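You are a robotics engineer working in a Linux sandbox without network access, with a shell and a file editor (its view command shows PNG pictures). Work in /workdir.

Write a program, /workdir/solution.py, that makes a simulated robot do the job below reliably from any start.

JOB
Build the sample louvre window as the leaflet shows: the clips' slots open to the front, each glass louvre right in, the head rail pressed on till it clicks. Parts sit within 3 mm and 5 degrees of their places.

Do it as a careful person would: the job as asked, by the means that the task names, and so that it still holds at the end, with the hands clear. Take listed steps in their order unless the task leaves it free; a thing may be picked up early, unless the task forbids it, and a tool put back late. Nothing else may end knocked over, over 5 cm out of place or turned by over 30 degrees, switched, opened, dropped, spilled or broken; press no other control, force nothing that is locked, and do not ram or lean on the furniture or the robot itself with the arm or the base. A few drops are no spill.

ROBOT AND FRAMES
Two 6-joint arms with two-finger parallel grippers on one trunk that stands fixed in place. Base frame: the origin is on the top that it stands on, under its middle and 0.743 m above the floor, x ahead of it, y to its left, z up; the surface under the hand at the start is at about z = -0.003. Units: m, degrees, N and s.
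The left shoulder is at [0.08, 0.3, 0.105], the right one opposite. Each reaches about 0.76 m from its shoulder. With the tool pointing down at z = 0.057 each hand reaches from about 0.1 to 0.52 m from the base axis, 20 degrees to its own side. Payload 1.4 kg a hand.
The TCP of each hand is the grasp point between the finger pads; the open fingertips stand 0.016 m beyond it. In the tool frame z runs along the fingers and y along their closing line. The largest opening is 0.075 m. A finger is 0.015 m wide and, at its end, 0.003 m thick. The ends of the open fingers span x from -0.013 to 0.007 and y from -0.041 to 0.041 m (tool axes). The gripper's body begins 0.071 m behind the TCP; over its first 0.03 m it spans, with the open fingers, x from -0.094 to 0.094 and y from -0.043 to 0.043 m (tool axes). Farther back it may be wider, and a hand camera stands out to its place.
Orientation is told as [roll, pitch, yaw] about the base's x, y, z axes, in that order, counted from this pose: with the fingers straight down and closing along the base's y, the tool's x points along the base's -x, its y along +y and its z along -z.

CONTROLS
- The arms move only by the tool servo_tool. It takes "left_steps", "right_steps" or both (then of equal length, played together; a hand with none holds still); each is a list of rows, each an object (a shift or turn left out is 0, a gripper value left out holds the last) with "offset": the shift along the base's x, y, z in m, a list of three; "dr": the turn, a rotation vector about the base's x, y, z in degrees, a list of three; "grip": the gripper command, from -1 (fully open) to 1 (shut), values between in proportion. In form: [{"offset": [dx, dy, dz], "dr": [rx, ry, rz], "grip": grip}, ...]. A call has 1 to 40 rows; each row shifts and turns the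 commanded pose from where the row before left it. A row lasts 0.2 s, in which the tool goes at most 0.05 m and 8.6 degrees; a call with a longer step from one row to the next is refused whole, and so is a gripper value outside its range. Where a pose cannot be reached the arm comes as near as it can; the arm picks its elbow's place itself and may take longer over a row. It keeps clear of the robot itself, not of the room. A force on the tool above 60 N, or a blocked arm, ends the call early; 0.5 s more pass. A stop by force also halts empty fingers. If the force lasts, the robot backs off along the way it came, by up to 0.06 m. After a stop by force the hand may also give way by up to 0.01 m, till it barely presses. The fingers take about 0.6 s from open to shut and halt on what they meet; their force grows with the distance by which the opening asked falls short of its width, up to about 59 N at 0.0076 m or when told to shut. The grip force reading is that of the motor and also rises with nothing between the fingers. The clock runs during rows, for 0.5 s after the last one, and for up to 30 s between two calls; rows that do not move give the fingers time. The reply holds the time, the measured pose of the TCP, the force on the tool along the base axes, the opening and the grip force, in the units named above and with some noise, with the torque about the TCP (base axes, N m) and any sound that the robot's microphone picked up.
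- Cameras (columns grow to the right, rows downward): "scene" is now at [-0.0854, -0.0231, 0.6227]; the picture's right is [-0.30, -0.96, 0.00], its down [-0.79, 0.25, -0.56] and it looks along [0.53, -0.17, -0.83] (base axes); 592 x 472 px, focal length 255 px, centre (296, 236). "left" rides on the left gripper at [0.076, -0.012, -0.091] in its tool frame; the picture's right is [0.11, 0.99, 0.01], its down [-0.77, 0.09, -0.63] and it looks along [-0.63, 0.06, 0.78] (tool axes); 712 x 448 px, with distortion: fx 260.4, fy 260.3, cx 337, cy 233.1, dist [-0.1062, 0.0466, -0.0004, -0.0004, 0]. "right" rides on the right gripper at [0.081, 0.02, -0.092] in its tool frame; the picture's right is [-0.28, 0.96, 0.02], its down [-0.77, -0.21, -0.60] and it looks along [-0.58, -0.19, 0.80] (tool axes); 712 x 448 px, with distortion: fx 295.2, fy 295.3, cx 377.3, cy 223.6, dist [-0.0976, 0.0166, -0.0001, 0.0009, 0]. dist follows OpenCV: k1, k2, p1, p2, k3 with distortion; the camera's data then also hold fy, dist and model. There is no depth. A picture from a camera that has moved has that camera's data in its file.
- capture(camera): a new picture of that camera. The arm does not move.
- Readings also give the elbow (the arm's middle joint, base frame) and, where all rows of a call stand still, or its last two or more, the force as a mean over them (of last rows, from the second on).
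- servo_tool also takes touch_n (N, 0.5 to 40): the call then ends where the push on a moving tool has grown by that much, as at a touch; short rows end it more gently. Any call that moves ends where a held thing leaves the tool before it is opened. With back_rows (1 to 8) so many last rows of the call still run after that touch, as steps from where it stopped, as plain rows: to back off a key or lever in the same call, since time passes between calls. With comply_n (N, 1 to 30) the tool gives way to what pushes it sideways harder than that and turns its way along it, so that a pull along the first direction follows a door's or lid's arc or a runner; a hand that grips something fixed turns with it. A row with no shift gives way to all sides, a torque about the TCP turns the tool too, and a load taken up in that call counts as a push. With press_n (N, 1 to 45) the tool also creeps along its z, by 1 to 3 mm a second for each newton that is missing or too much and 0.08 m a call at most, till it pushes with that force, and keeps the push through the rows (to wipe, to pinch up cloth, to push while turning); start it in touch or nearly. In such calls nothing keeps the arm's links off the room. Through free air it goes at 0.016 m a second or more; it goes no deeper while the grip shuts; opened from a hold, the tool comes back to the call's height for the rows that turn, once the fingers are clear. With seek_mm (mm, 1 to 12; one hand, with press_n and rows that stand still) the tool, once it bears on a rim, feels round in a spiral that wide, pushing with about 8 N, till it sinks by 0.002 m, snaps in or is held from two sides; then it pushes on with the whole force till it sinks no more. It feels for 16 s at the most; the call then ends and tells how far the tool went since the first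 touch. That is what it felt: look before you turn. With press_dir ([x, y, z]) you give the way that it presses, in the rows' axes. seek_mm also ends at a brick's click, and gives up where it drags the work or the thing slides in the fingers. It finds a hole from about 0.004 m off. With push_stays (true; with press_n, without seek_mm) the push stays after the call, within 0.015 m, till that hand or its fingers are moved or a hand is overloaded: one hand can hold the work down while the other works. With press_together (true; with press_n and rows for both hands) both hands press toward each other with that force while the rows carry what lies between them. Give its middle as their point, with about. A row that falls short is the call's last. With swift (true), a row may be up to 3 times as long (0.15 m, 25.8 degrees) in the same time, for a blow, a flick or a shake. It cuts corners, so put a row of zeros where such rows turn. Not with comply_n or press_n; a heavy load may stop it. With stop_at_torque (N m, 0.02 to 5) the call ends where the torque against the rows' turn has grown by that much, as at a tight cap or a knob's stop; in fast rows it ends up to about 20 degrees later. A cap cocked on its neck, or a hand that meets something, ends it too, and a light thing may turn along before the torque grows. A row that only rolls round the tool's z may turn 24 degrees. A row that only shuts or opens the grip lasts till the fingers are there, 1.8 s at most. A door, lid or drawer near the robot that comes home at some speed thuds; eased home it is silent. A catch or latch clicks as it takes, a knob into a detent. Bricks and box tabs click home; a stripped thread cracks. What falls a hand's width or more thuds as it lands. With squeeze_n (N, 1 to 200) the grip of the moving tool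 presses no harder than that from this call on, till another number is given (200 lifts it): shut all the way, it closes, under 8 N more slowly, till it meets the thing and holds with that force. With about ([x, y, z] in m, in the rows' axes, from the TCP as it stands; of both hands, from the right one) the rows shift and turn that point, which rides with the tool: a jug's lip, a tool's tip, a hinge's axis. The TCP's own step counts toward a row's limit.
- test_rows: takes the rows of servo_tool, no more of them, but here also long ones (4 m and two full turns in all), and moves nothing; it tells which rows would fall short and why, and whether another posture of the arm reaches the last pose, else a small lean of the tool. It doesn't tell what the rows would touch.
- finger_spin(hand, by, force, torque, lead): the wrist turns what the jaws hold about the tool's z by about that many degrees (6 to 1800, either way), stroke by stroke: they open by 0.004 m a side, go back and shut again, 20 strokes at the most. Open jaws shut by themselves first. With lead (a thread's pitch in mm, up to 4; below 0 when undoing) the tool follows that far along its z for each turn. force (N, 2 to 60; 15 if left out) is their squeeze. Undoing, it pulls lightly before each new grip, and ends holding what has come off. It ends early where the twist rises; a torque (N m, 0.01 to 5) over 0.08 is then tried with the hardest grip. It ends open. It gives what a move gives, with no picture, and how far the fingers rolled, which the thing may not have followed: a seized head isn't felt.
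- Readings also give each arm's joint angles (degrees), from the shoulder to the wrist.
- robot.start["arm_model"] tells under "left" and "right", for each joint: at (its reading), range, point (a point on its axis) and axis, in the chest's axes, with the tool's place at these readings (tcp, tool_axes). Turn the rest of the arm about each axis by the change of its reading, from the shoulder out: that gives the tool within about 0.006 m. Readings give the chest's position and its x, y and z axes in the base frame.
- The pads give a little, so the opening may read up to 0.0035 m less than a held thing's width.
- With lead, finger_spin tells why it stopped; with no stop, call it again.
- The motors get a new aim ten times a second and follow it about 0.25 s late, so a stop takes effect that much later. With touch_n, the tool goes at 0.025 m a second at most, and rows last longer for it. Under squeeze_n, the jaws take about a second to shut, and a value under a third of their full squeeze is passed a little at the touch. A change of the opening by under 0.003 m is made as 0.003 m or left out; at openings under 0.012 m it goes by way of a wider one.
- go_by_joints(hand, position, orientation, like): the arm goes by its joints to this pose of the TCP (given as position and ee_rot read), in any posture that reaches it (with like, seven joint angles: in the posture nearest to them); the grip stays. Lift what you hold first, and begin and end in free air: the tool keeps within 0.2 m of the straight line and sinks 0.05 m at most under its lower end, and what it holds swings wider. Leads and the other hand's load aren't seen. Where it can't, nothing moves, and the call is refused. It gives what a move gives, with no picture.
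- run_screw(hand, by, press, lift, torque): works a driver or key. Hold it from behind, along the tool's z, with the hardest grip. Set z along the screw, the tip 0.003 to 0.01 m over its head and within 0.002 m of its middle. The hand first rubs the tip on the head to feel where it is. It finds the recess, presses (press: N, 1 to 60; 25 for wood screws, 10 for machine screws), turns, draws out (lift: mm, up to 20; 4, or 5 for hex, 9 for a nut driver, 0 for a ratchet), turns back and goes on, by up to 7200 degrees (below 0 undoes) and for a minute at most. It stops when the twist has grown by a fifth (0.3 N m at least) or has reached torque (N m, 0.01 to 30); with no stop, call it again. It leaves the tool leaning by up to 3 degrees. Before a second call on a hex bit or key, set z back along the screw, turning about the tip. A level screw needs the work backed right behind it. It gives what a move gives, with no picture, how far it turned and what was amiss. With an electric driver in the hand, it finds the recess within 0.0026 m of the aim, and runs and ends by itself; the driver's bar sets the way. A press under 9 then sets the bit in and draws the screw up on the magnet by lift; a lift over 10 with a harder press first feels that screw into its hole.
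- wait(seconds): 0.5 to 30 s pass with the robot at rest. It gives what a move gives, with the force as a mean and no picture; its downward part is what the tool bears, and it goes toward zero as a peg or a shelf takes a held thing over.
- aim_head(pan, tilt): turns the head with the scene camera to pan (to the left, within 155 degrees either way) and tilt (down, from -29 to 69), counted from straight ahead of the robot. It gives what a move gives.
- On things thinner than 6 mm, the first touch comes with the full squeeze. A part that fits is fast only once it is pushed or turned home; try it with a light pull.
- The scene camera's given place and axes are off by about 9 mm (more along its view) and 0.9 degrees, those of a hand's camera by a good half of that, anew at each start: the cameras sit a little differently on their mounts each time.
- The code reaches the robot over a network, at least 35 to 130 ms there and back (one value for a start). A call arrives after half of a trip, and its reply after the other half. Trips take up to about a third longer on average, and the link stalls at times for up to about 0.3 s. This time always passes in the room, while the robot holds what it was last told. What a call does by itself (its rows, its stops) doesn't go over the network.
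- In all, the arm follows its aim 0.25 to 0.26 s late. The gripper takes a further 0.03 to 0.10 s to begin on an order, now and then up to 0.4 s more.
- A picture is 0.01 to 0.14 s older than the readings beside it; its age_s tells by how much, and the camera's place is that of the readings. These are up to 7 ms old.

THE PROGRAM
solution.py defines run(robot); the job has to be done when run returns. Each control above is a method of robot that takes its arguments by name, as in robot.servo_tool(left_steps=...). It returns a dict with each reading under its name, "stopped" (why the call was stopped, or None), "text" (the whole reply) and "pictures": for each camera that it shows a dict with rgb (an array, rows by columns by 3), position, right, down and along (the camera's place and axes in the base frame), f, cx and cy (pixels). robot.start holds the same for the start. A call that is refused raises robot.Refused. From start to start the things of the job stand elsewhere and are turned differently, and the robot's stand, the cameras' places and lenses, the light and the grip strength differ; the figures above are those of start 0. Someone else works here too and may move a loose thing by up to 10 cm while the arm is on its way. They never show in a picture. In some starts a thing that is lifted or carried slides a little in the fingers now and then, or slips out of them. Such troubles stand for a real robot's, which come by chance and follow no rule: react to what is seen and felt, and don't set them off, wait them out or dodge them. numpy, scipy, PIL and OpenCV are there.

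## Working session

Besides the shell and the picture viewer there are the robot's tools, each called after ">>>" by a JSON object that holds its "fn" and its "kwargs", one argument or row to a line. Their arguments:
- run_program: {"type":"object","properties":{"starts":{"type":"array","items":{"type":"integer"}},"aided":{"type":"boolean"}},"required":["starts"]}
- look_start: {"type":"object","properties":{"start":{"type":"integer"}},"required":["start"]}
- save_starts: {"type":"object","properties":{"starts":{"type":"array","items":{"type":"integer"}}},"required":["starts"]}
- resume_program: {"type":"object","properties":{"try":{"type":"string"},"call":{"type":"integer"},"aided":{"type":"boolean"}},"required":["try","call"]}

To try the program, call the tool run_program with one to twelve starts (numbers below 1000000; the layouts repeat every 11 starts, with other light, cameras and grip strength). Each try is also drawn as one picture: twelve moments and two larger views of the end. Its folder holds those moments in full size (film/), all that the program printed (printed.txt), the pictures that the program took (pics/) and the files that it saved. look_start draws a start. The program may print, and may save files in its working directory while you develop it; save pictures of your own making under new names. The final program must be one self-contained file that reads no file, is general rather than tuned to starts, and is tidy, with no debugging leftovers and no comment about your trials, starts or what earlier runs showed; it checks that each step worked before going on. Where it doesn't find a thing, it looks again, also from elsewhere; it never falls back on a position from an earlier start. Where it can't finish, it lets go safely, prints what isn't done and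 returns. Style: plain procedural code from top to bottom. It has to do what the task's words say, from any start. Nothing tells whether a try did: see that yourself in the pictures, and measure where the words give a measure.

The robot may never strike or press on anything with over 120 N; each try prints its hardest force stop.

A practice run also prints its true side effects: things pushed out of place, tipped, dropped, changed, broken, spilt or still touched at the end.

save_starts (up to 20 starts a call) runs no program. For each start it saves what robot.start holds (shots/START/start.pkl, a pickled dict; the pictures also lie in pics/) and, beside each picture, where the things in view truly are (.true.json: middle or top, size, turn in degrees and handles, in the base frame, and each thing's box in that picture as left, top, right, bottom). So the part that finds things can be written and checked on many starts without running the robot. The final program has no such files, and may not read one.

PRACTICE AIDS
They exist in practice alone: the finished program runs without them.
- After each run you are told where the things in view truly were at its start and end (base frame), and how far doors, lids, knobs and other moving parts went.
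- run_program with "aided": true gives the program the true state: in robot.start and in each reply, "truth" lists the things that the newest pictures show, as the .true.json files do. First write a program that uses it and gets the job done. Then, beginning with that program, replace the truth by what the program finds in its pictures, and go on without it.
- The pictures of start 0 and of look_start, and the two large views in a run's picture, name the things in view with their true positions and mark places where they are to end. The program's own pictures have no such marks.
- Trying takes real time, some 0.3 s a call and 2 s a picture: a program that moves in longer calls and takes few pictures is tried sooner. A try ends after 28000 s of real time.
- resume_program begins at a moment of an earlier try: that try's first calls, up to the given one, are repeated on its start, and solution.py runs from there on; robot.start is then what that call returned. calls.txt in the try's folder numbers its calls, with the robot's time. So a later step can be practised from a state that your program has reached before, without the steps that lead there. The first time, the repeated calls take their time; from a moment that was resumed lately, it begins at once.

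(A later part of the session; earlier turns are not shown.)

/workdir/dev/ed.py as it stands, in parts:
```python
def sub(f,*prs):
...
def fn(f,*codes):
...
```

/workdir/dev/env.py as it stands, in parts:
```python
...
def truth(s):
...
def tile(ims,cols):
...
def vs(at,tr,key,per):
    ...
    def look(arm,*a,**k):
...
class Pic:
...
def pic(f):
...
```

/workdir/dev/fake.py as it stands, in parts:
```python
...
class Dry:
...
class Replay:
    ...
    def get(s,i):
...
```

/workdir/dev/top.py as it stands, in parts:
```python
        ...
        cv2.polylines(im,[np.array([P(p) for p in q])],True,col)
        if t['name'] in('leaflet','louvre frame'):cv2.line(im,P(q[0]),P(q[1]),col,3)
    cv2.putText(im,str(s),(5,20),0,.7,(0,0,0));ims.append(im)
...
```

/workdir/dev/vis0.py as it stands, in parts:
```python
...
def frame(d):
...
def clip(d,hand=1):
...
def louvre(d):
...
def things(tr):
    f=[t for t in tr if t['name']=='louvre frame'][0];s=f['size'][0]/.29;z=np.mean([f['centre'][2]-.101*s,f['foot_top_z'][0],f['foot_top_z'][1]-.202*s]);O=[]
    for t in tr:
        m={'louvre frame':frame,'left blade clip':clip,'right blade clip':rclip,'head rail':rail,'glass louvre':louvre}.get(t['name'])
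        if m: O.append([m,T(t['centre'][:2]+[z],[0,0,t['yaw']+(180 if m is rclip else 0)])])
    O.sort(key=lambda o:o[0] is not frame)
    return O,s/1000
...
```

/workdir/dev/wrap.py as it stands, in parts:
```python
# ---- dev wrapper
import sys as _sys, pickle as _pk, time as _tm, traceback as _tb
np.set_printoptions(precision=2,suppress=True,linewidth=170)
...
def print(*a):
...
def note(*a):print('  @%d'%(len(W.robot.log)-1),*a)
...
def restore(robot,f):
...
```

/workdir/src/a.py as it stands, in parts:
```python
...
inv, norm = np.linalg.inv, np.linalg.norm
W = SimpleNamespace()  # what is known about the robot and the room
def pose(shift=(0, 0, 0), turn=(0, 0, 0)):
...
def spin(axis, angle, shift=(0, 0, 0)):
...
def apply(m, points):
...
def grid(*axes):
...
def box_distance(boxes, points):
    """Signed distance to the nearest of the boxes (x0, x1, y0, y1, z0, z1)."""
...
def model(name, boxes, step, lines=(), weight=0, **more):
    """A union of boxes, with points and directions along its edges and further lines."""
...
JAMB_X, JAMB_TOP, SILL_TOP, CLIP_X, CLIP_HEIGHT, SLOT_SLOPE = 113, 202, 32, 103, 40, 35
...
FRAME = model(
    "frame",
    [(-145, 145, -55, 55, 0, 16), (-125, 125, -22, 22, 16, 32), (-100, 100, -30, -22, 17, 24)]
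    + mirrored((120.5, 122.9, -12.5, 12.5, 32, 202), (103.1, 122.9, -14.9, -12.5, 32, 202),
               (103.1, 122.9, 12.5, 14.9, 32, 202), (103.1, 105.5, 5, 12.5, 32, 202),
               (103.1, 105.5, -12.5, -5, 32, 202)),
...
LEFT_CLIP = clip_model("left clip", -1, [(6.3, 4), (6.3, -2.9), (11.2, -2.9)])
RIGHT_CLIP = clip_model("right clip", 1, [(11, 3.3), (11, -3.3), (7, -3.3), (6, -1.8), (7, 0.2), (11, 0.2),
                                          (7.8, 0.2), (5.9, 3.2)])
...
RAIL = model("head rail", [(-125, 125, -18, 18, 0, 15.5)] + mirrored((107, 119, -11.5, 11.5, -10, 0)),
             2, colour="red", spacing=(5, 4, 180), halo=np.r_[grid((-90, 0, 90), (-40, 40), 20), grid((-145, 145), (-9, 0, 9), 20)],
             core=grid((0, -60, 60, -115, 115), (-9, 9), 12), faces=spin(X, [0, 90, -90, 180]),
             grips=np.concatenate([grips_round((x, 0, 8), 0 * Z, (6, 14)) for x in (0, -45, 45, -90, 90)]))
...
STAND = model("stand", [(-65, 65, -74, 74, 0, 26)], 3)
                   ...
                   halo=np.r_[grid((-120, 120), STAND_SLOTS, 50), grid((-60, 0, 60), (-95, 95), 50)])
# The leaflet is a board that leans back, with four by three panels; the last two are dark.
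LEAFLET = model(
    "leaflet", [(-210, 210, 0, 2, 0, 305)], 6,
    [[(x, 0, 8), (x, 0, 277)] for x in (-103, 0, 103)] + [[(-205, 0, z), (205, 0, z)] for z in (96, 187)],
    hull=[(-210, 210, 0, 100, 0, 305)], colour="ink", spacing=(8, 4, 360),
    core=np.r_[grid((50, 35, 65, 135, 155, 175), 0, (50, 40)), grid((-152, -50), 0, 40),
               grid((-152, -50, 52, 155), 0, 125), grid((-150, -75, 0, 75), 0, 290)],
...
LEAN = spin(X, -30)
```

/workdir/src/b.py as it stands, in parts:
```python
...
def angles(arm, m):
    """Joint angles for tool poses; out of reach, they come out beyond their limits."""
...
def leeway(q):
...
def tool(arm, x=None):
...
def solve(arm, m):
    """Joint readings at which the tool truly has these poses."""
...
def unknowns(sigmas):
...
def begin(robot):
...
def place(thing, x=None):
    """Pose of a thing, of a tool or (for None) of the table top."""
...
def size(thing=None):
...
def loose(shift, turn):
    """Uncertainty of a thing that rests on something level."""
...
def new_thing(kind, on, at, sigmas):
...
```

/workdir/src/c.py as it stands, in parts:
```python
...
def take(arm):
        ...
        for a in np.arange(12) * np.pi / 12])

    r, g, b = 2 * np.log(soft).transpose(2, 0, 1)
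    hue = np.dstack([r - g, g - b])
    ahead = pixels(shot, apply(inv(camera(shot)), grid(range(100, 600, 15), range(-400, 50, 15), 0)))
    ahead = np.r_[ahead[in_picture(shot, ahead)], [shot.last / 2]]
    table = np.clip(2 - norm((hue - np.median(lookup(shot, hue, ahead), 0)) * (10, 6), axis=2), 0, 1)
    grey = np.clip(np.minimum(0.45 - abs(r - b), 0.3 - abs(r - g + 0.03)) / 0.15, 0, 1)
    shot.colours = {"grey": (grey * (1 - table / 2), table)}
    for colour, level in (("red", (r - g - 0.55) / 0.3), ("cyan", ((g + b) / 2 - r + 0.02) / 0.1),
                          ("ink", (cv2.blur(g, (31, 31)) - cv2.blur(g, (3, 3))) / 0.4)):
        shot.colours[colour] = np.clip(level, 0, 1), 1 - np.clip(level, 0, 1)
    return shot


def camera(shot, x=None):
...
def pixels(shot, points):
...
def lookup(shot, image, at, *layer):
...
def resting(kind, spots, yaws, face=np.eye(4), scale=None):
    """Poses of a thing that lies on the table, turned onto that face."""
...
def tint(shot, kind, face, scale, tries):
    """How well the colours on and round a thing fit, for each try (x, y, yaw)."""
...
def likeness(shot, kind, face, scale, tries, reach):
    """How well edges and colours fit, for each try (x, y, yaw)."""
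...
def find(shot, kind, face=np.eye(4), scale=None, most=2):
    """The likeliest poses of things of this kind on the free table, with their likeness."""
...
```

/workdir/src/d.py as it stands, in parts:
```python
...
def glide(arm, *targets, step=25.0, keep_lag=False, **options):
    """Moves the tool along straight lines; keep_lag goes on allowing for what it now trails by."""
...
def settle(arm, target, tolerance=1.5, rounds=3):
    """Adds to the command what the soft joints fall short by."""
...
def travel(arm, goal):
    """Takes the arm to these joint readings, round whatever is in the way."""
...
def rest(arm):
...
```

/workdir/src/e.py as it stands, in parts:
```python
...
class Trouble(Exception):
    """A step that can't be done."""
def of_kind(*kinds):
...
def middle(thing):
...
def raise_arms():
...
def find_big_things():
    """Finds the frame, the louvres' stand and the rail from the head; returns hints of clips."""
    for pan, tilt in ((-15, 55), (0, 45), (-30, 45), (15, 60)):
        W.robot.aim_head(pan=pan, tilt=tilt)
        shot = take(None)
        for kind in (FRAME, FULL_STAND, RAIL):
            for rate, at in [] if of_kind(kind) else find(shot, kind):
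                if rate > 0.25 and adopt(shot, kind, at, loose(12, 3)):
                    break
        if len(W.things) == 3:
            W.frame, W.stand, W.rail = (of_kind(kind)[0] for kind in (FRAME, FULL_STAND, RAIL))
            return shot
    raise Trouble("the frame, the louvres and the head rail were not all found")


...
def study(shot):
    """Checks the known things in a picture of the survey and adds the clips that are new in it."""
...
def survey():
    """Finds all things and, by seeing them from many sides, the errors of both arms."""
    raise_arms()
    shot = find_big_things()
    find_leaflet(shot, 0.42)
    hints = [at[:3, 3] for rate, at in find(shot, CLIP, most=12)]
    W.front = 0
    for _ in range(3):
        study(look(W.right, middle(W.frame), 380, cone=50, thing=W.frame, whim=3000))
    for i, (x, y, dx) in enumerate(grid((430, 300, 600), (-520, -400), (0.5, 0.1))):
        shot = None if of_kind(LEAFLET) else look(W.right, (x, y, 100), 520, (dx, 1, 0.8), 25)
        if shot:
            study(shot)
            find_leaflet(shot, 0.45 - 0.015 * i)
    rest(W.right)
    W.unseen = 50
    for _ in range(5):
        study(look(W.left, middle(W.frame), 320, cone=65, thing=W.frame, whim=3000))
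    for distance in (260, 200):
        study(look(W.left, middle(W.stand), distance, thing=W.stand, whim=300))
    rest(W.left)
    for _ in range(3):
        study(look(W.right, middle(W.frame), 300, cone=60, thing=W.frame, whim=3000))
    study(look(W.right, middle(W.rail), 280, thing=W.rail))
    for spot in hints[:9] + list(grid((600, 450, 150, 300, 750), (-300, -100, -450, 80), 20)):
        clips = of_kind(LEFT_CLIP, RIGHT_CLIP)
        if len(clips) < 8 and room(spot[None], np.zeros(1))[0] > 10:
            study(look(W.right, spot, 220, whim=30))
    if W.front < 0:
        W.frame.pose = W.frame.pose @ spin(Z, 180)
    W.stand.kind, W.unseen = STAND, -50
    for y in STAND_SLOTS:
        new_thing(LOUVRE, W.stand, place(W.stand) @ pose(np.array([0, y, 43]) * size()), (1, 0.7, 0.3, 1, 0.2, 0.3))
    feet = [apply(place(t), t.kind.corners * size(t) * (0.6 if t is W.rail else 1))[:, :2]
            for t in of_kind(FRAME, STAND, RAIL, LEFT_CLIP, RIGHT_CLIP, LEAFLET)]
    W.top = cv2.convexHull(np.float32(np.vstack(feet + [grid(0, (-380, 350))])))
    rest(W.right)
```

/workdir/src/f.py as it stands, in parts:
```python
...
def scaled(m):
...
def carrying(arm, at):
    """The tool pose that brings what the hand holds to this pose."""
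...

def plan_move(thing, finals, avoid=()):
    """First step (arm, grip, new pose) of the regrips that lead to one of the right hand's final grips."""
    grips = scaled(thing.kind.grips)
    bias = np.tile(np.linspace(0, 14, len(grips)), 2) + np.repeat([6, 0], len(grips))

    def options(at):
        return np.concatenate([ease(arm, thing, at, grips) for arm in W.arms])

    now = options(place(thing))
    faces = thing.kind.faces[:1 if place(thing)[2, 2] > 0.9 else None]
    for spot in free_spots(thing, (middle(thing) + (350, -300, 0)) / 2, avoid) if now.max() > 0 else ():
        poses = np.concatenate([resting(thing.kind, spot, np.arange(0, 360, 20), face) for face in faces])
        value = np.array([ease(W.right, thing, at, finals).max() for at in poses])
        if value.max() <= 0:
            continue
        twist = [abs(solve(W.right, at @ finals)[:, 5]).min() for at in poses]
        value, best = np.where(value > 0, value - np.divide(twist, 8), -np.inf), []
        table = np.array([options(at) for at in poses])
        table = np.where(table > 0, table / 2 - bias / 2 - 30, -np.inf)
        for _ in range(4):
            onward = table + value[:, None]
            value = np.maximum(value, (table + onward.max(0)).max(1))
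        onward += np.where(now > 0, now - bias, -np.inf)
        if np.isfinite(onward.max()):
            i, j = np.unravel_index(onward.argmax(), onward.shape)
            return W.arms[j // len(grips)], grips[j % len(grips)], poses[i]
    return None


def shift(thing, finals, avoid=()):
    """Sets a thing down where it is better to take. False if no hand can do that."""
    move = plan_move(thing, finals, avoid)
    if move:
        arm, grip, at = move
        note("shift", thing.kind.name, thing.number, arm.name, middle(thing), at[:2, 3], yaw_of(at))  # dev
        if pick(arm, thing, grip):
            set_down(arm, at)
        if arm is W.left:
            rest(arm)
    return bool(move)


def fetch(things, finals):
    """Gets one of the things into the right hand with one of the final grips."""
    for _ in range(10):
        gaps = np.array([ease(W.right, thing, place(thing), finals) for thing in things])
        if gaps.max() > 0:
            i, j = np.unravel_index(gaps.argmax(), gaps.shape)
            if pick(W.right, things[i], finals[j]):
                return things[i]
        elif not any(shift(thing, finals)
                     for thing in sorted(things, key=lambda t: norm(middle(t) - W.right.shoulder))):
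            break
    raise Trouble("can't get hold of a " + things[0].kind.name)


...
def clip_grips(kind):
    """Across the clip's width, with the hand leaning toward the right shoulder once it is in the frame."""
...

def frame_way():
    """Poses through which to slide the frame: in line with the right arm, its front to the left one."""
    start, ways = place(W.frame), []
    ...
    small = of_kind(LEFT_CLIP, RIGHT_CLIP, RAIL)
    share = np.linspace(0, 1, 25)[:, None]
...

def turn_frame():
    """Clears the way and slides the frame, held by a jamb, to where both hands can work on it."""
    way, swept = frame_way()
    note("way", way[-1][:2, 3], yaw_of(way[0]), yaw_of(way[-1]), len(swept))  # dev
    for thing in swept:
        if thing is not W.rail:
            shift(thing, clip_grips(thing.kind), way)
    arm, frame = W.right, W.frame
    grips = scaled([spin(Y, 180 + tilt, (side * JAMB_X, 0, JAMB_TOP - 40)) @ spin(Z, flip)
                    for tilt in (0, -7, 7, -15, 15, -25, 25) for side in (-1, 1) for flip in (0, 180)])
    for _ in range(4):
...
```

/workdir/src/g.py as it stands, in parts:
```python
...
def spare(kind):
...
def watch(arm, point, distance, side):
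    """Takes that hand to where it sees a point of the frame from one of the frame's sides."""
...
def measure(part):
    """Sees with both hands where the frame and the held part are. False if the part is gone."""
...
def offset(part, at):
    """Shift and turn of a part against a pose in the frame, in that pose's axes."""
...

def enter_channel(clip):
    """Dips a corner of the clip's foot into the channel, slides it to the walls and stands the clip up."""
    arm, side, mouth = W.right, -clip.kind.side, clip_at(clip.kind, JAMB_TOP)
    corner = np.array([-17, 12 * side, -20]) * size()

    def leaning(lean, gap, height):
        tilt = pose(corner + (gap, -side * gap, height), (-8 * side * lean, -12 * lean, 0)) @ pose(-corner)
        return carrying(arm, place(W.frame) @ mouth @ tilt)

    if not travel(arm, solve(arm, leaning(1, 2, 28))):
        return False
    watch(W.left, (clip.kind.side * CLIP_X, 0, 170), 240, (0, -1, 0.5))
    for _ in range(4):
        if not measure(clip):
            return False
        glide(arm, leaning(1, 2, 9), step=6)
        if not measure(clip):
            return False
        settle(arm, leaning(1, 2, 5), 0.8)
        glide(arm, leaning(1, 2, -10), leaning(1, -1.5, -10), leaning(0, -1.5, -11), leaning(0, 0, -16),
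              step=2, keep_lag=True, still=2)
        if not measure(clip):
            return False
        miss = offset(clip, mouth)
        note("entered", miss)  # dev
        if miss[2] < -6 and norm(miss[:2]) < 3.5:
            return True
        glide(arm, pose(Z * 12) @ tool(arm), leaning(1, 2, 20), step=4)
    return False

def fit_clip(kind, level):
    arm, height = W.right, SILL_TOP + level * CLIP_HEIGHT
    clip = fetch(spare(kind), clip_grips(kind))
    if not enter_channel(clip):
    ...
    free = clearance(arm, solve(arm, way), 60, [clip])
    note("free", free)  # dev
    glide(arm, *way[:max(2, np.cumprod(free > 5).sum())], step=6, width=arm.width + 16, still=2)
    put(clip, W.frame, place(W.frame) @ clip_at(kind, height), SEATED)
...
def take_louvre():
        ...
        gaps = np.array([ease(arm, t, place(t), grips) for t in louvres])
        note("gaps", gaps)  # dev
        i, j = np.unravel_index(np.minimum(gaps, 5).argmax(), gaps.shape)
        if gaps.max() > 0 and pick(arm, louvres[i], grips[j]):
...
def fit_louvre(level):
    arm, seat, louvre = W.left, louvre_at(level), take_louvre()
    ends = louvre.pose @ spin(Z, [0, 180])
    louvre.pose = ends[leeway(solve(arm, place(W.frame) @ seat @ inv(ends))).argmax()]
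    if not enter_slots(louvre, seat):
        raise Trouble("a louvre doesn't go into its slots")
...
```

View /workdir/dev/a.png

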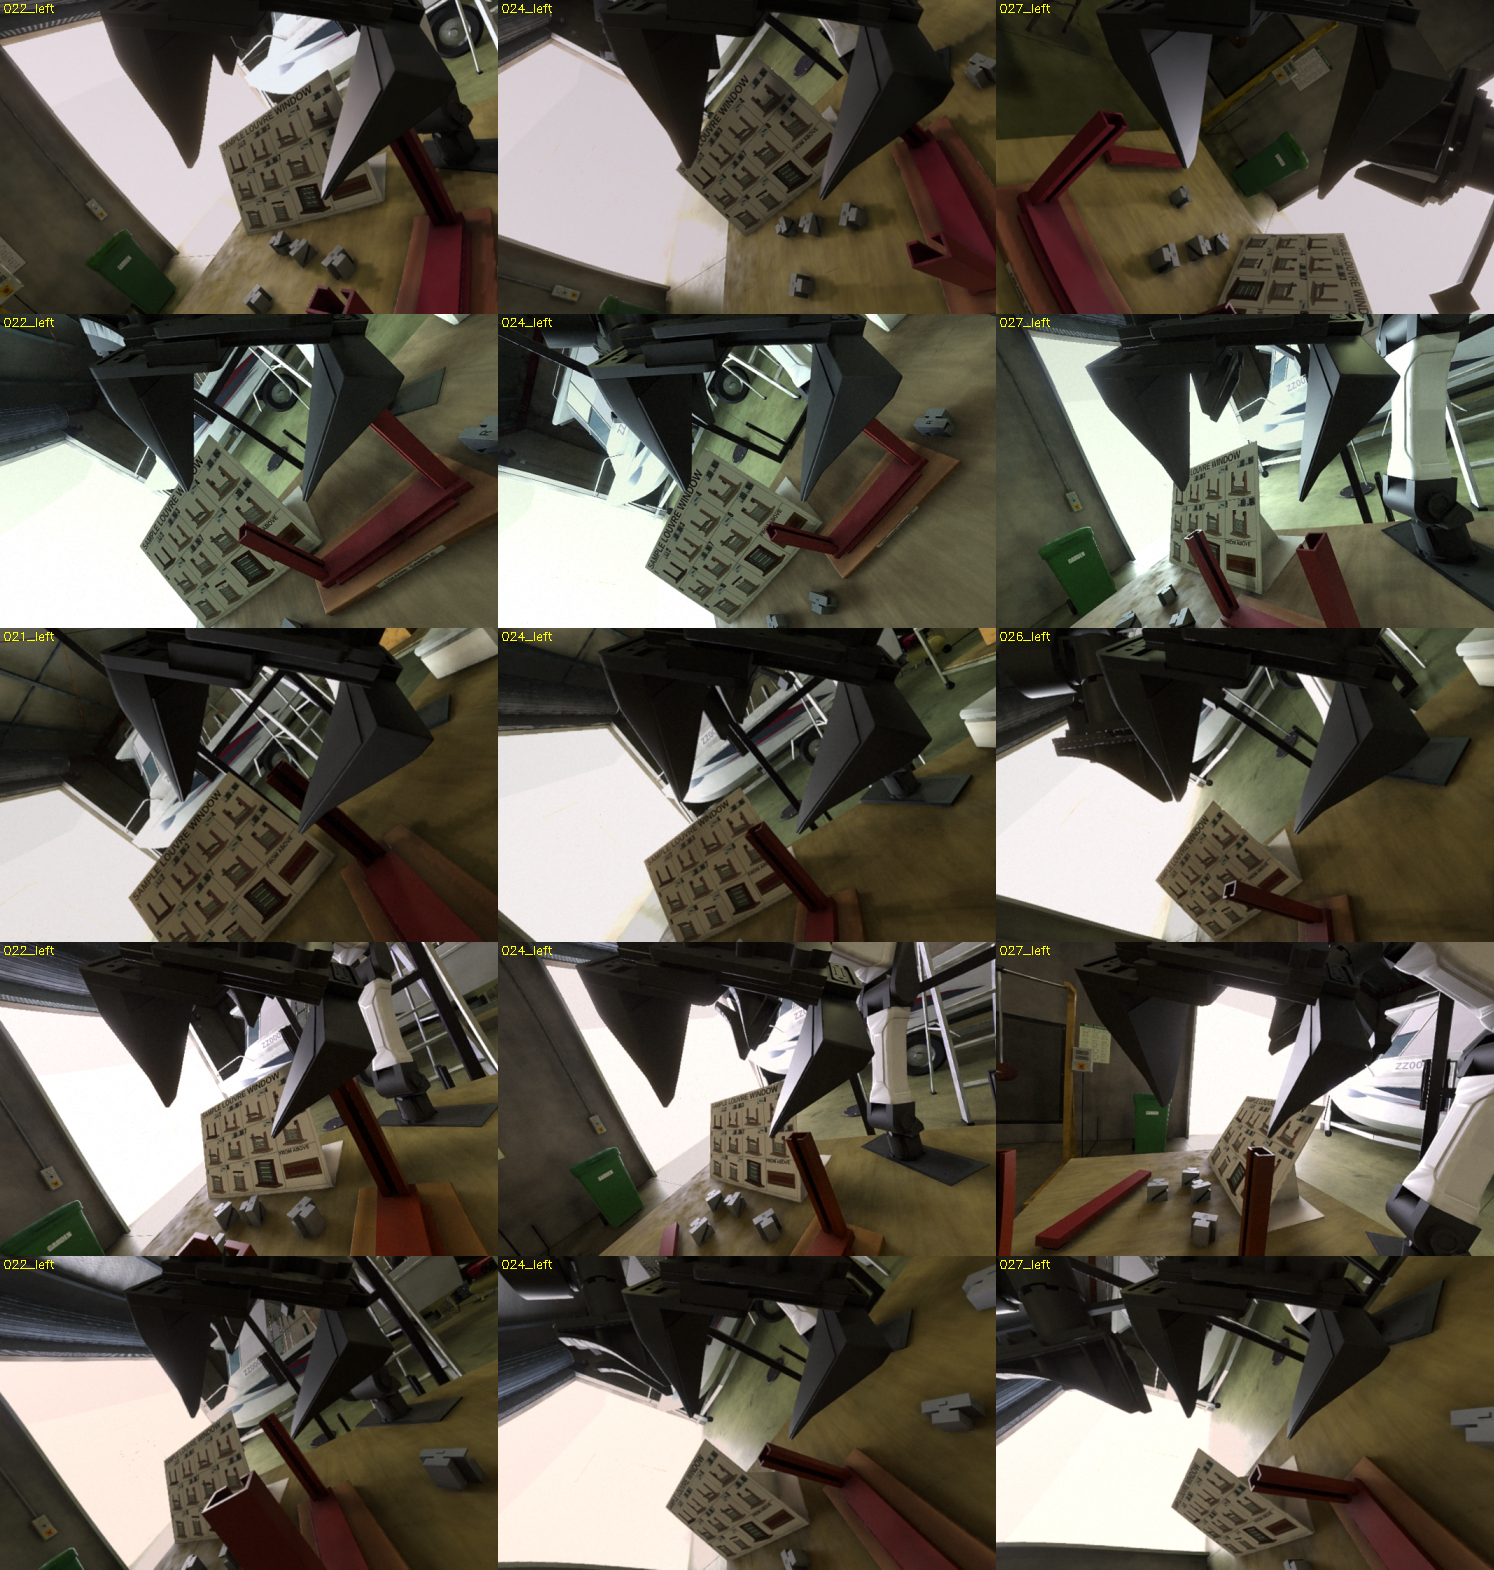

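```bash
cd /workdir && cat > dev/v5.py <<'E'
exec(open('dev/env.py').read())
ims=[]
for s in(33,34,36,37,43):
    tr=truth(s%11);t=[t for t in tr if t['name']=='leaflet'][0];k=t['size'][0]/.421;o=[s,round(k,2)]
    p=apply(pose([*np.array(t['centre'][:2])*1e3,0],[0,0,t['yaw']]),(0,-95.5*k,0))
    for c,f in zip(('0.3','0','-0.3'),sorted(glob.glob(f'runs/021_start{s}/pics/*.png'))[-3:]):
        restore(Pic(),f'runs/021_start{s}/ck_{c}.pkl');sh=pic(f);t0=time.time()
        r=max([(a,k,b) for k in(.92,1,1.08) for a,b in find(sh,LEAFLET,LEAN,k,1)],key=lambda r:r[0])
        T=np.array([*p[:2],t['yaw']])+np.random.normal(size=(1500,3))*[10,10,1.2];l=likeness(sh,LEAFLET,LEAN,k,T,2.5);j=l.argmax()
        o+=[f"{r[0]:.2f} {r[1]}{vs(r[2]@inv(LEAN)@pose((0,96,0)),tr,'leaf',360)} true {l[j]:.2f} tint {tint(sh,LEAFLET,LEAN,k,T[[j]])[0]:.2f};"]
        if c=='0':
            g=grid(np.arange(330,-20,-1.),np.arange(-230,230,1.));m=inv(camera(sh))@resting(LEAFLET,T[j,:2],T[j,2],LEAN,k)
            at=pixels(sh,apply(m,np.c_[g[:,1],0*g[:,0],g[:,0]]*k)).reshape(350,460,2)
            ims.append(cv2.remap((sh.tone[:,:,::-1]*15.5).astype('u1'),np.float32(at),None,cv2.INTER_CUBIC))
    print(*o,time.time()-t0)
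tile(ims,3)
E
python dev/v5.py
```

```text
33 1.0 0.34 1(41, -4) true 0.40 tint 0.40; 0.41 0.92(266, -174) true 0.39 tint 0.40; 0.29 1(106, -3) true 0.30 tint 0.38; 1.142772912979126
34 1.08 0.35 1.08(27, -2) true 0.36 tint 0.34; 0.38 1.08(18, 0) true 0.40 tint 0.35; 0.35 1(357, -32) true 0.35 tint 0.52; 1.0258660316467285
36 0.94 0.33 0.92(99, 2) true 0.42 tint 0.48; 0.34 0.92(34, 1) true 0.35 tint 0.38; 0.30 0.92(92, -4) true 0.41 tint 0.54; 1.032637119293213
37 0.99 0.38 1(189, -74) true 0.44 tint 0.53; 0.42 1(13, 0) true 0.42 tint 0.61; 0.37 1(270, -21) true 0.33 tint 0.52; 1.281684160232544
43 0.99 0.35 0.92(390, -28) true 0.27 tint 0.47; 0.39 0.92(20, 3) true 0.45 tint 0.63; 0.43 1(9, 1) true 0.47 tint 0.64; 0.9500718116760254
```

View /workdir/dev/a.png

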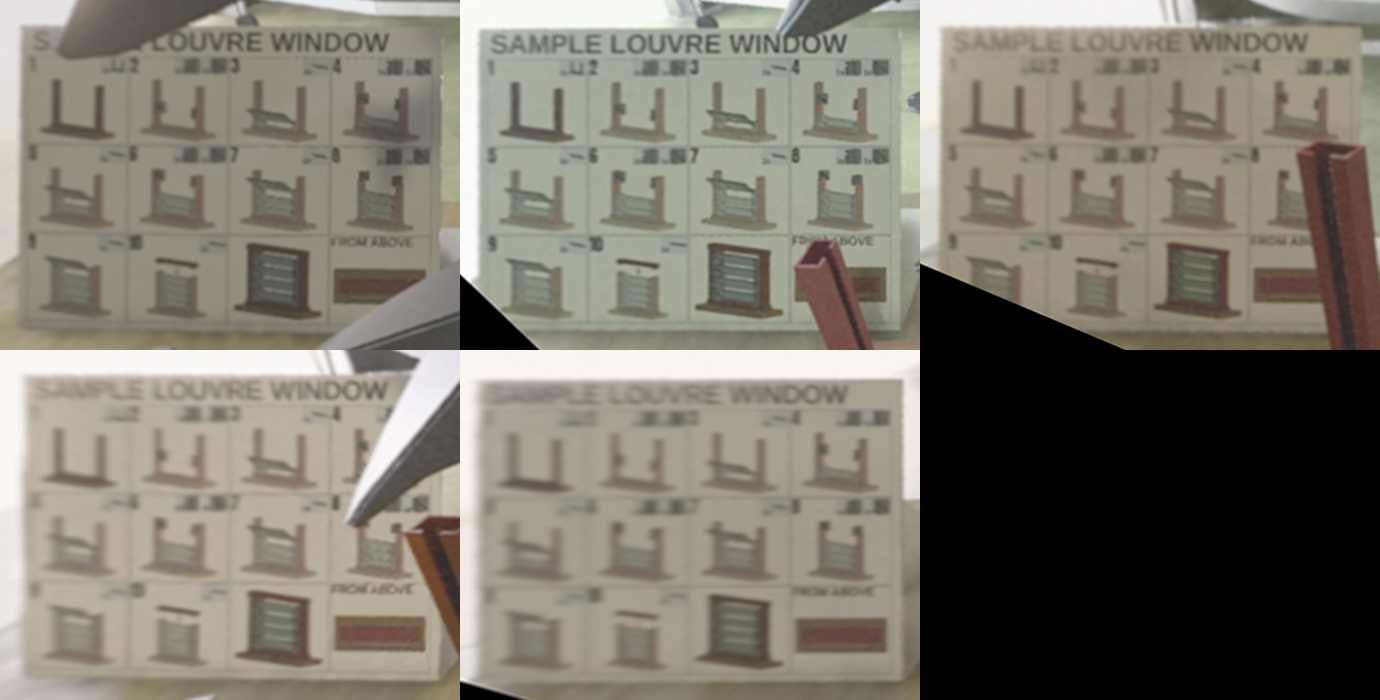

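```bash
cd /workdir && python - <<'E'
exec(open('dev/ed.py').read())
s=open('src/a.py').read()
s=s[:s.index('# The leaflet is a board')]+'''# The leaflet is a board that leans back, printed with a title and four by three panels.
LEAFLET = model("leaflet", [(-210, 210, 0, 2, 0, 305)], 6, hull=[(-212, 212, -2, 60, 0, 307), (-212, 212, 0, 165, 0, 130)])
LEAFLET_INK = np.array([(-198, 158, -1, 1, 275, 297), (103, 195, -1, 1, 25, 62)]
                       + [(x - 30, x + 30, -1, 1, z, z + 60) for x in (-152, -51, 50) for z in (12, 100, 189)]
                       + [(121, 181, -1, 1, z, z + 60) for z in (100, 189)], float)
'''
open('src/a.py','w').write(s)
sub('c','''("cyan", ((g + b) / 2 - r + 0.02) / 0.1),
                          ("ink", (cv2.blur(g, (31, 31)) - cv2.blur(g, (3, 3))) / 0.4)):''','''("cyan", ((g + b) / 2 - r + 0.02) / 0.1)):''',
'''    shot.colours = {''','''    ink = cv2.morphologyEx(g, cv2.MORPH_BLACKHAT, np.ones((25, 25)))
    shot.ink = cv2.GaussianBlur(np.clip(ink / 0.4, 0, 1), (0, 0), 2.5)
    shot.colours = {''')
fn('e','''
def find_leaflet(shots):
    """Adds the leaflet, so that the arms keep clear of it, where its print fits all these pictures."""
    points = grid(range(-204, 205, 17), 0, range(5, 300, 15))
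    pattern = (box_distance(LEAFLET_INK, points) < 0) * 1.0
    pattern = (pattern - pattern.mean()) / pattern.var() / len(points)

    def standing(tries):
        return place(None) @ spin(Z, tries[:, 2], tries[:, :3] * (1, 1, 0)) @ spin(X, -30)

    def contrast(tries):
        at = apply(standing(tries), points * tries[:, 3, None, None])
        return np.mean([lookup(shot, shot.ink, pixels(shot, apply(inv(shot.seen_from), at))) @ pattern
                        for shot in shots], 0)

    tries = W.random.uniform((150, -700, 90, 0.9), (800, -300, 200, 1.1), (30000, 4))
    for keep in (300, 200, 100, 50, 25, 10, 5, 1):
        rates = np.concatenate([contrast(part) for part in np.array_split(tries, 20)])
        best = tries[np.argsort(-rates)[:keep]]
        tries = np.r_[best, np.resize(best, (1500, 4)) + W.random.normal(0, (7, 7, 1.5, 0.015), (1500, 4))]
    note("leaflet", round(rates.max(), 2), best[0])  # dev
    if rates.max() > 0.25:
        leaflet = new_thing(LEAFLET, None, standing(best)[0], loose(8, 2))
        leaflet.size = unknowns([0.02])[0]
        W.x[leaflet.size] = np.log(best[0, 3])
''')
E
cat > dev/v5.py <<'E'
exec(open('dev/env.py').read())
ims=[]
for s in(33,34,36,37,43):
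    tr=truth(s%11);t=[t for t in tr if t['name']=='leaflet'][0];k=t['size'][0]/.421
    p=apply(pose([*np.array(t['centre'][:2])*1e3,0],[0,0,t['yaw']]),(0,-95.5*k,0));S=[]
    for c,f in zip(('0.3','0','-0.3'),sorted(glob.glob(f'runs/021_start{s}/pics/*.png'))[-3:]):
        restore(Pic(),f'runs/021_start{s}/ck_{c}.pkl');S+=[pic(f)];S[-1].seen_from=camera(S[-1])
    t0=time.time();print(s,p[:2],t['yaw'],k)
    for u in(S,S[:2],S[1:2]):find_leaflet(u)
    print(time.time()-t0)
E
python dev/v5.py
```

```text
33 [ 339.26 -542.2 ] 128.0 1.0
  @0 leaflet 0.38 [ 338.72 -548.69  129.52    0.98]
  @0 leaflet 0.42 [ 336.78 -548.93  130.54    0.98]
  @0 leaflet 0.46 [ 337.86 -547.05  130.33    0.99]
6.751379013061523
34 [ 557.81 -471.97] 141.0 1.0783847980997625
  @0 leaflet 0.39 [ 565.87 -475.8   142.98    1.05]
  @0 leaflet 0.43 [ 565.1  -475.37  143.33    1.05]
  @0 leaflet 0.44 [ 564.15 -475.88  143.1     1.05]
6.464384317398071
36 [ 567.35 -426.35] 156.0 0.9358669833729217
  @0 leaflet 0.37 [ 563.16 -424.56  158.25    0.92]
  @0 leaflet 0.39 [ 562.35 -426.42  158.62    0.92]
  @0 leaflet 0.38 [ 562.31 -426.72  158.41    0.92]
7.214046955108643
37 [ 455.67 -498.61] 125.0 0.9928741092636579
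  @0 leaflet 0.33 [ 466.28 -508.26  126.7     0.98]
  @0 leaflet 0.37 [ 464.68 -506.93  127.42    0.98]
  @0 leaflet 0.35 [ 465.87 -510.38  126.09    0.97]
7.076521873474121
43 [ 636.04 -461.29] 134.0 0.9904988123515439
  @0 leaflet 0.35 [ 642.41 -458.19  135.83    0.96]
  @0 leaflet 0.35 [ 639.64 -455.96  136.06    0.96]
  @0 leaflet 0.42 [ 641.6  -460.4   136.62    0.96]
6.721835136413574
```

```bash
cd /workdir && python - <<'E'
exec(open('dev/ed.py').read())
sub('e','def find_leaflet(shots):','def find_leaflet(views):','''apply(inv(shot.seen_from), at))) @ pattern
                        for shot in shots], 0)''','''apply(inv(lens), at))) @ pattern
                        for shot, lens in views], 0)''','''    find_leaflet(shot, 0.42)
''','','''    W.front = 0
    for _ in range(3):
        study(look(W.right, middle(W.frame), 380, cone=50, thing=W.frame, whim=3000))
    for i, (x, y, dx) in enumerate(grid((430, 300, 600), (-520, -400), (0.5, 0.1))):
        shot = None if of_kind(LEAFLET) else look(W.right, (x, y, 100), 520, (dx, 1, 0.8), 25)
        if shot:
            study(shot)
            find_leaflet(shot, 0.45 - 0.015 * i)
    rest(W.right)
    W.unseen = 50
    for _ in range(5):
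        study(look(W.left, middle(W.frame), 320, cone=65, thing=W.frame, whim=3000))
''','''    W.front, W.unseen, views = 0, 50, []
    for _ in range(5):
        study(look(W.left, middle(W.frame), 320, Y + Z, thing=W.frame, whim=3000))
    for x, y, dx in grid((430, 280, 600), (-540, -400), (0.3, -0.1)):
        shot = None if of_kind(LEAFLET) else look(W.left, (x, y, 100), 560, (dx, 1, 0.6), 25)
        if shot:
            study(shot)
            views.append((shot, camera(shot)))
            if len(views) > 1:
                find_leaflet(views[-2:])
''','''    for _ in range(3):
        study(look(W.right, middle(W.frame), 300, cone=60, thing=W.frame, whim=3000))
''','''    for distance in (380, 380, 340, 300, 300):
        study(look(W.right, middle(W.frame), distance, cone=55, thing=W.frame, whim=3000))
''')
fn('f','''
def workable(poses, grips):
    """Those of the grips with which the right hand can hold a part at all these poses in the frame."""
    grips = scaled(grips)
    slack = np.min([leeway(solve(W.right, W.site @ at @ grips)) for at in poses], 0)
    return grips[slack >= min(5, slack.max())]


def clip_at(kind, height):
    """Pose in the frame of a clip whose underside is at that nominal height."""
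    return scaled(spin(Z, 0 if kind is LEFT_CLIP else 180, (kind.side * CLIP_X, 0, height + CLIP_HEIGHT / 2)))


def leaning(kind, lean, gap, height):
    """Pose in the frame of a clip that leans on a corner of its foot, so far off the channel's corner."""
    corner = np.array([-17, -12 * kind.side, -20]) * size()
    tilt = pose(corner + (gap, kind.side * gap, height), (8 * kind.side * lean, -11 * lean, 0))
    return clip_at(kind, JAMB_TOP) @ tilt @ pose(-corner)


def final_grips(kind):
    """Across the part's width, with the hand leaning toward the right shoulder once it is in the frame."""
    if kind is RAIL:
        grips = workable([spin(Z, 180, Z * (JAMB_TOP * size() + 35))], spin(Y, [156, 150, 144, 138], Z * 17))
        return np.r_[grips, spin(Z, 180) @ grips]
    turn, x = (180, 13) if kind is LEFT_CLIP else (0, 4)
    return workable([leaning(kind, lean, 2, 22) for lean in (0, 1)],
                    spin(Z, turn, (x, 0, 12)) @ spin(Y, np.arange(154, 130, -4)))
''')
s=open('src/f.py').read();import re
s=re.sub(r'def clip_grips.*?\n\n\n','',s,flags=re.S,count=1)
i=s.index('def workable');j=s.index('def frame_way');s=s[:j]+s[i:]+'\n\n'+s[j:i].rstrip()+'\n'
open('src/f.py','w').write(s)
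sub('f','def plan_move(thing, finals, avoid=()):','def plan_move(thing, avoid):','''    grips = scaled(thing.kind.grips)
    bias''','''    grips, finals = scaled(thing.kind.grips), final_grips(thing.kind)
    bias''','def shift(thing, finals, avoid=()):','def shift(thing, avoid=()):','plan_move(thing, finals, avoid)','plan_move(thing, avoid)',
'''def fetch(things, finals):
    """Gets one of the things into the right hand with one of the final grips."""
''','''def fetch(things):
    """Gets one of the things into the right hand with one of its final grips."""
    finals = final_grips(things[0].kind)
''','shift(thing, finals)','shift(thing)','shift(thing, clip_grips(thing.kind), way)','shift(thing, way)',
'''    note("way"''','''    W.site = way[-1]
    note("way"''',
'''    grips = scaled([spin(Y, 180 + tilt, (side * JAMB_X, 0, JAMB_TOP - 40)) @ spin(Z, flip)
                    for tilt in (0, -7, 7, -15, 15, -25, 25) for side in (-1, 1) for flip in (0, 180)])''',
'''    grips = scaled([spin(Z, yaw, (side * JAMB_X, 0, JAMB_TOP - 36)) @ spin(Y, 180 + tilt) for tilt, side, yaw
                    in grid((0, -12, 12, -24, 24, -36, 36, -50), (-1, 1), (0, 180, 90, 270))])''')
s=open('src/g.py').read()
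s=re.sub(r'def clip_at.*?\n\n\n','',s,flags=re.S,count=1);open('src/g.py','w').write(s)
fn('g','''
def enter_channel(clip):
    """Dips a corner of the clip's foot into the channel, slides it to the walls and stands the clip up."""
    arm = W.right

    def at(lean, gap, height):
        return carrying(arm, place(W.frame) @ leaning(clip.kind, lean, gap, height))

    if not travel(arm, solve(arm, at(0.7, 2, 25))):
        return False
    watch(W.left, (clip.kind.side * CLIP_X, 0, 170), 240, (0, -1, 0.5))
    for _ in range(4):
        if not measure(clip):
            return False
        glide(arm, at(1, 2, 9), step=6)
        if not measure(clip):
            return False
        settle(arm, at(1, 2, 5), 0.8)
        glide(arm, at(1, 2, -10), at(1, 2, -10), at(1, -1.5, -10), at(0, -1.5, -11), at(0, 0, -16),
              step=2, keep_lag=True, still=2)
        if not measure(clip):
            return False
        miss = offset(clip, clip_at(clip.kind, JAMB_TOP))
        note("entered", miss)  # dev
        if miss[2] < -6 and norm(miss[:2]) < 3.5:
            return True
        glide(arm, pose(Z * 12) @ tool(arm), at(0.7, 2, 20), step=4)
    return False
''','''
def fit_rail():
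    arm, rail = W.right, fetch([W.rail])
    seat = spin(Z, 180, Z * JAMB_TOP * size())
    face_outward(rail, seat)

    def at(height):
        return carrying(arm, place(W.frame) @ seat @ pose(Z * height))

    if not travel(arm, solve(arm, at(35))):
        raise Trouble("no way to the top of the frame")
    watch(W.left, (0, 0, 190), 260, (0, -1, 0.3))
    settle(arm, at(30), 3, 1)
    note(measure(rail), offset(rail, seat), angles(arm, arm.command) - arm.q)  # dev
    glide(arm, at(18), step=4, keep_lag=True)
    note(measure(rail), offset(rail, seat))  # dev
    settle(arm, at(14), 0.8)
    glide(arm, at(-4), step=2, keep_lag=True)
    note(measure(rail), offset(rail, seat))  # dev


def face_outward(part, seat):
    """Of the two ways round that a held part fits its seat, takes the easier one for the arm."""
    ways = part.pose @ spin(Z, [0, 180])
    part.pose = ways[leeway(solve(part.on, place(W.frame) @ seat @ inv(ways))).argmax()]
''')
sub('g','fetch(spare(kind), clip_grips(kind))','fetch(spare(kind))','''    ends = louvre.pose @ spin(Z, [0, 180])
    louvre.pose = ends[leeway(solve(arm, place(W.frame) @ seat @ inv(ends))).argmax()]
''','''    face_outward(louvre, seat)
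''','''        note("gaps", gaps)  # dev
''','','''    note("free", free)  # dev
''','')
E
cat > dev/sim.py <<'E'
# ideal robot: planning only.  usage: sim.py layouts...   (>=100: random variation)
exec(open('dev/env.py').read())
V=len(sys.argv)==2
def note(*a):
    if V and a[0] not in('picked','grip','entered','seated','home') or a[0] in('way',):print('  ',*a)
    N[a[0]]=N.get(a[0],0)+1
def take(arm):return True
def observe(*a):return True
def holds(*a):return True
def search(t):pass
_send=send
def send(arm,commands,width=None,still=1,**o):
    if width is not None:W.robot.r[arm.name+'_width']=(width or 30)/1e3
    if len(commands):
        l=leeway(angles(arm,np.array(commands))).min();N['rows']=N.get('rows',0)+len(commands)
        if l<-.5:print('   LIMIT',round(l,1),[f.name for f in __import__('traceback').extract_stack()[1:-1]])
    W.heard+='click'
    return _send(arm,commands,width,still,**o)
def setup(s):
    begin(Dry(s%11));tr=truth(s%11+22);tr=tr if len(tr)==15+1 else truth(s%11);rng=np.random.default_rng(s)
    f=[t for t in tr if 'frame' in t['name']][0];k=f['size'][0]/.29
    if s>=100:k=min(k*1.03,rng.uniform(.92,1.08))
    W.x[W.size]=np.log(k);W.x[W.table]=rng.uniform(-6,6);raise_arms();W.unseen=-50
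    kinds=list(rng.permutation([LEFT_CLIP,RIGHT_CLIP]*4))
    for t in tr:
        kind={'louvre frame':FRAME,'left blade clip':LEFT_CLIP,'right blade clip':RIGHT_CLIP,'head rail':RAIL,'blade stand':STAND}.get(t['name']);p=np.array(t['centre'][:2])*1e3;yaw=t['yaw']+180*(kind is RIGHT_CLIP)
        if s>=100:
            if 'clip' in t['name']:kind=kinds.pop();yaw=rng.uniform(0,360)
            if kind is FRAME:yaw+=180*rng.integers(2)
            p+=rng.normal(0,3,2)
        if kind:new_thing(kind,None,resting(kind,p,yaw),loose(1,1))
        if t['name']=='leaflet':
            k=t['size'][0]/.421;l=new_thing(LEAFLET,None,place(None)@spin(Z,yaw,(*p,0))@spin(X,-30,(0,-95.5*k,0)),loose(1,1));l.size=unknowns([.02])[0];W.x[l.size]=np.log(k)
    W.frame,W.stand,W.rail=(of_kind(k)[0] for k in(FRAME,STAND,RAIL));W.front=1
    src=open('src/e.py').read();exec('if 1:\n'+src[src.index('    if W.front < 0'):].split('\n\n\n')[0],globals())
def job():
    turn_frame()
    for level in range(4):
        fit_clip(LEFT_CLIP,level);fit_clip(RIGHT_CLIP,level);fit_louvre(level);N['level']=level+1
    fit_rail()
if __name__=='__main__':
  for s in map(int,sys.argv[1:]):
    N={};t0=time.time();setup(s)
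    try:job();r='ok'
    except Trouble as e:r=e
    print(s,r,{k:v for k,v in N.items() if k in('level','shift','drag','rake','rows')},round(time.time()-t0),'s',flush=True)
E
(OMP_NUM_THREADS=1 python dev/sim.py 0 1 2 3 4 > /tmp/o1 2>&1 & OMP_NUM_THREADS=1 python dev/sim.py 5 6 7 8 9 10 >/tmp/o2 2>&1; wait); cat /tmp/o1 /tmp/o2
```

```text
   way [ 379.88 -170.76] -155.0 -158.0 0
   LIMIT -2.0 ['job', 'fit_rail', 'fetch', 'pick', 'glide']
   LIMIT -2.0 ['job', 'fit_rail', 'fetch', 'pick', 'glide']
   LIMIT -2.0 ['job', 'fit_rail', 'travel']
0 ok {'rows': 2183, 'drag': 1, 'level': 4, 'shift': 5} 18 s
   way [ 345.79 -135.  ] 141.0 -149.99999999999997 0
   LIMIT -2.0 ['job', 'fit_clip', 'fetch', '<genexpr>', 'shift', 'pick', 'glide']
   LIMIT -2.0 ['job', 'fit_clip', 'fetch', '<genexpr>', 'shift', 'set_down', 'travel']
   LIMIT -4.1 ['job', 'fit_clip', 'fetch', '<genexpr>', 'shift', 'set_down', 'travel']
   LIMIT -2.0 ['job', 'fit_clip', 'fetch', '<genexpr>', 'shift', 'set_down', 'glide']
1 can't get hold of a head rail {'rows': 2029, 'drag': 1, 'level': 4, 'shift': 5} 23 s
   way [ 345.79 -135.  ] -129.0 -149.99999999999997 0
   LIMIT -2.0 ['job', 'fit_clip', 'fetch', '<genexpr>', 'shift', 'pick', 'glide']
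   LIMIT -2.0 ['job', 'fit_clip', 'fetch', '<genexpr>', 'shift', 'set_down', 'travel']
2 ok {'rows': 2106, 'drag': 1, 'shift': 5, 'level': 4} 23 s
   way [ 365.97 -176.38] 48.00000000000001 -158.0 2
3 no way to set down the left clip {'rows': 67, 'shift': 1} 9 s
   way [ 345.79 -135.  ] -148.0 -149.99999999999997 0
   LIMIT -1.0 ['job', 'fit_clip', 'fetch', '<genexpr>', 'shift', 'pick', 'glide']
   LIMIT -2.0 ['job', 'fit_clip', 'fetch', '<genexpr>', 'shift', 'pick', 'glide']
   LIMIT -2.0 ['job', 'fit_clip', 'fetch', '<genexpr>', 'shift', 'pick', 'glide']
   LIMIT -2.0 ['job', 'fit_clip', 'fetch', '<genexpr>', 'shift', 'set_down', 'travel']
4 can't get hold of a head rail {'rows': 2122, 'drag': 1, 'level': 4, 'shift': 6} 25 s
   way [ 345.79 -135.  ] 165.0 -149.99999999999997 0
   LIMIT -2.0 ['job', 'fit_clip', 'fetch', '<genexpr>', 'shift', 'pick', 'glide']
   LIMIT -2.0 ['job', 'fit_clip', 'fetch', '<genexpr>', 'shift', 'set_down', 'travel']
   LIMIT -4.5 ['job', 'fit_clip', 'fetch', '<genexpr>', 'shift', 'set_down', 'travel']
   LIMIT -2.0 ['job', 'fit_clip', 'fetch', '<genexpr>', 'shift', 'set_down', 'glide']
   LIMIT -4.4 ['job', 'fit_clip', 'fetch', '<genexpr>', 'shift', 'set_down', 'travel']
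   LIMIT -2.2 ['job', 'fit_clip', 'fetch', '<genexpr>', 'shift', 'set_down', 'glide']
   LIMIT -2.0 ['job', 'fit_rail', 'fetch', '<genexpr>', 'shift', 'pick', 'glide']
   LIMIT -2.0 ['job', 'fit_rail', 'fetch', '<genexpr>', 'shift', 'set_down', 'travel']
5 ok {'rows': 2252, 'drag': 1, 'shift': 8, 'level': 4} 27 s
   way [ 345.79 -135.  ] -161.0 -149.99999999999997 0
   LIMIT -2.0 ['job', 'fit_clip', 'fetch', '<genexpr>', 'shift', 'pick', 'glide']
   LIMIT -2.0 ['job', 'fit_clip', 'fetch', '<genexpr>', 'shift', 'set_down', 'travel']
6 can't get hold of a head rail {'rows': 1945, 'drag': 1, 'level': 4, 'shift': 3} 15 s
   way [ 346.02 -107.08] -134.0 -146.00000000000003 2
   LIMIT -2.0 ['job', 'fit_clip', 'fetch', '<genexpr>', 'shift', 'pick', 'glide']
   LIMIT -2.0 ['job', 'fit_clip', 'fetch', '<genexpr>', 'shift', 'set_down', 'travel']
7 ok {'rows': 2308, 'shift': 9, 'drag': 1, 'level': 4} 29 s
   way [ 345.79 -135.  ] -106.99999999999999 -149.99999999999997 0
   LIMIT -2.0 ['job', 'fit_clip', 'fetch', '<genexpr>', 'shift', 'pick', 'glide']
   LIMIT -2.0 ['job', 'fit_clip', 'fetch', '<genexpr>', 'shift', 'set_down', 'travel']
8 can't get hold of a head rail {'rows': 2018, 'drag': 1, 'level': 4, 'shift': 5} 15 s
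   way [343.68 -78.36] 71.00000000000001 -142.00000000000003 2
   LIMIT -2.0 ['job', 'fit_clip', 'fetch', '<genexpr>', 'shift', 'pick', 'glide']
   LIMIT -2.0 ['job', 'fit_clip', 'fetch', '<genexpr>', 'shift', 'set_down', 'travel']
9 can't get hold of a right clip {'rows': 1698, 'shift': 4, 'drag': 2, 'level': 3} 19 s
   way [ 370.08 -148.76] 63.0 -154.0 1
   LIMIT -2.0 ['job', 'fit_clip', 'fetch', '<genexpr>', 'shift', 'set_down', 'travel']
   LIMIT -2.0 ['job', 'fit_clip', 'fetch', '<genexpr>', 'shift', 'set_down', 'travel']
10 can't get hold of a right clip {'rows': 2051, 'shift': 8, 'drag': 2, 'level': 3} 23 s
```

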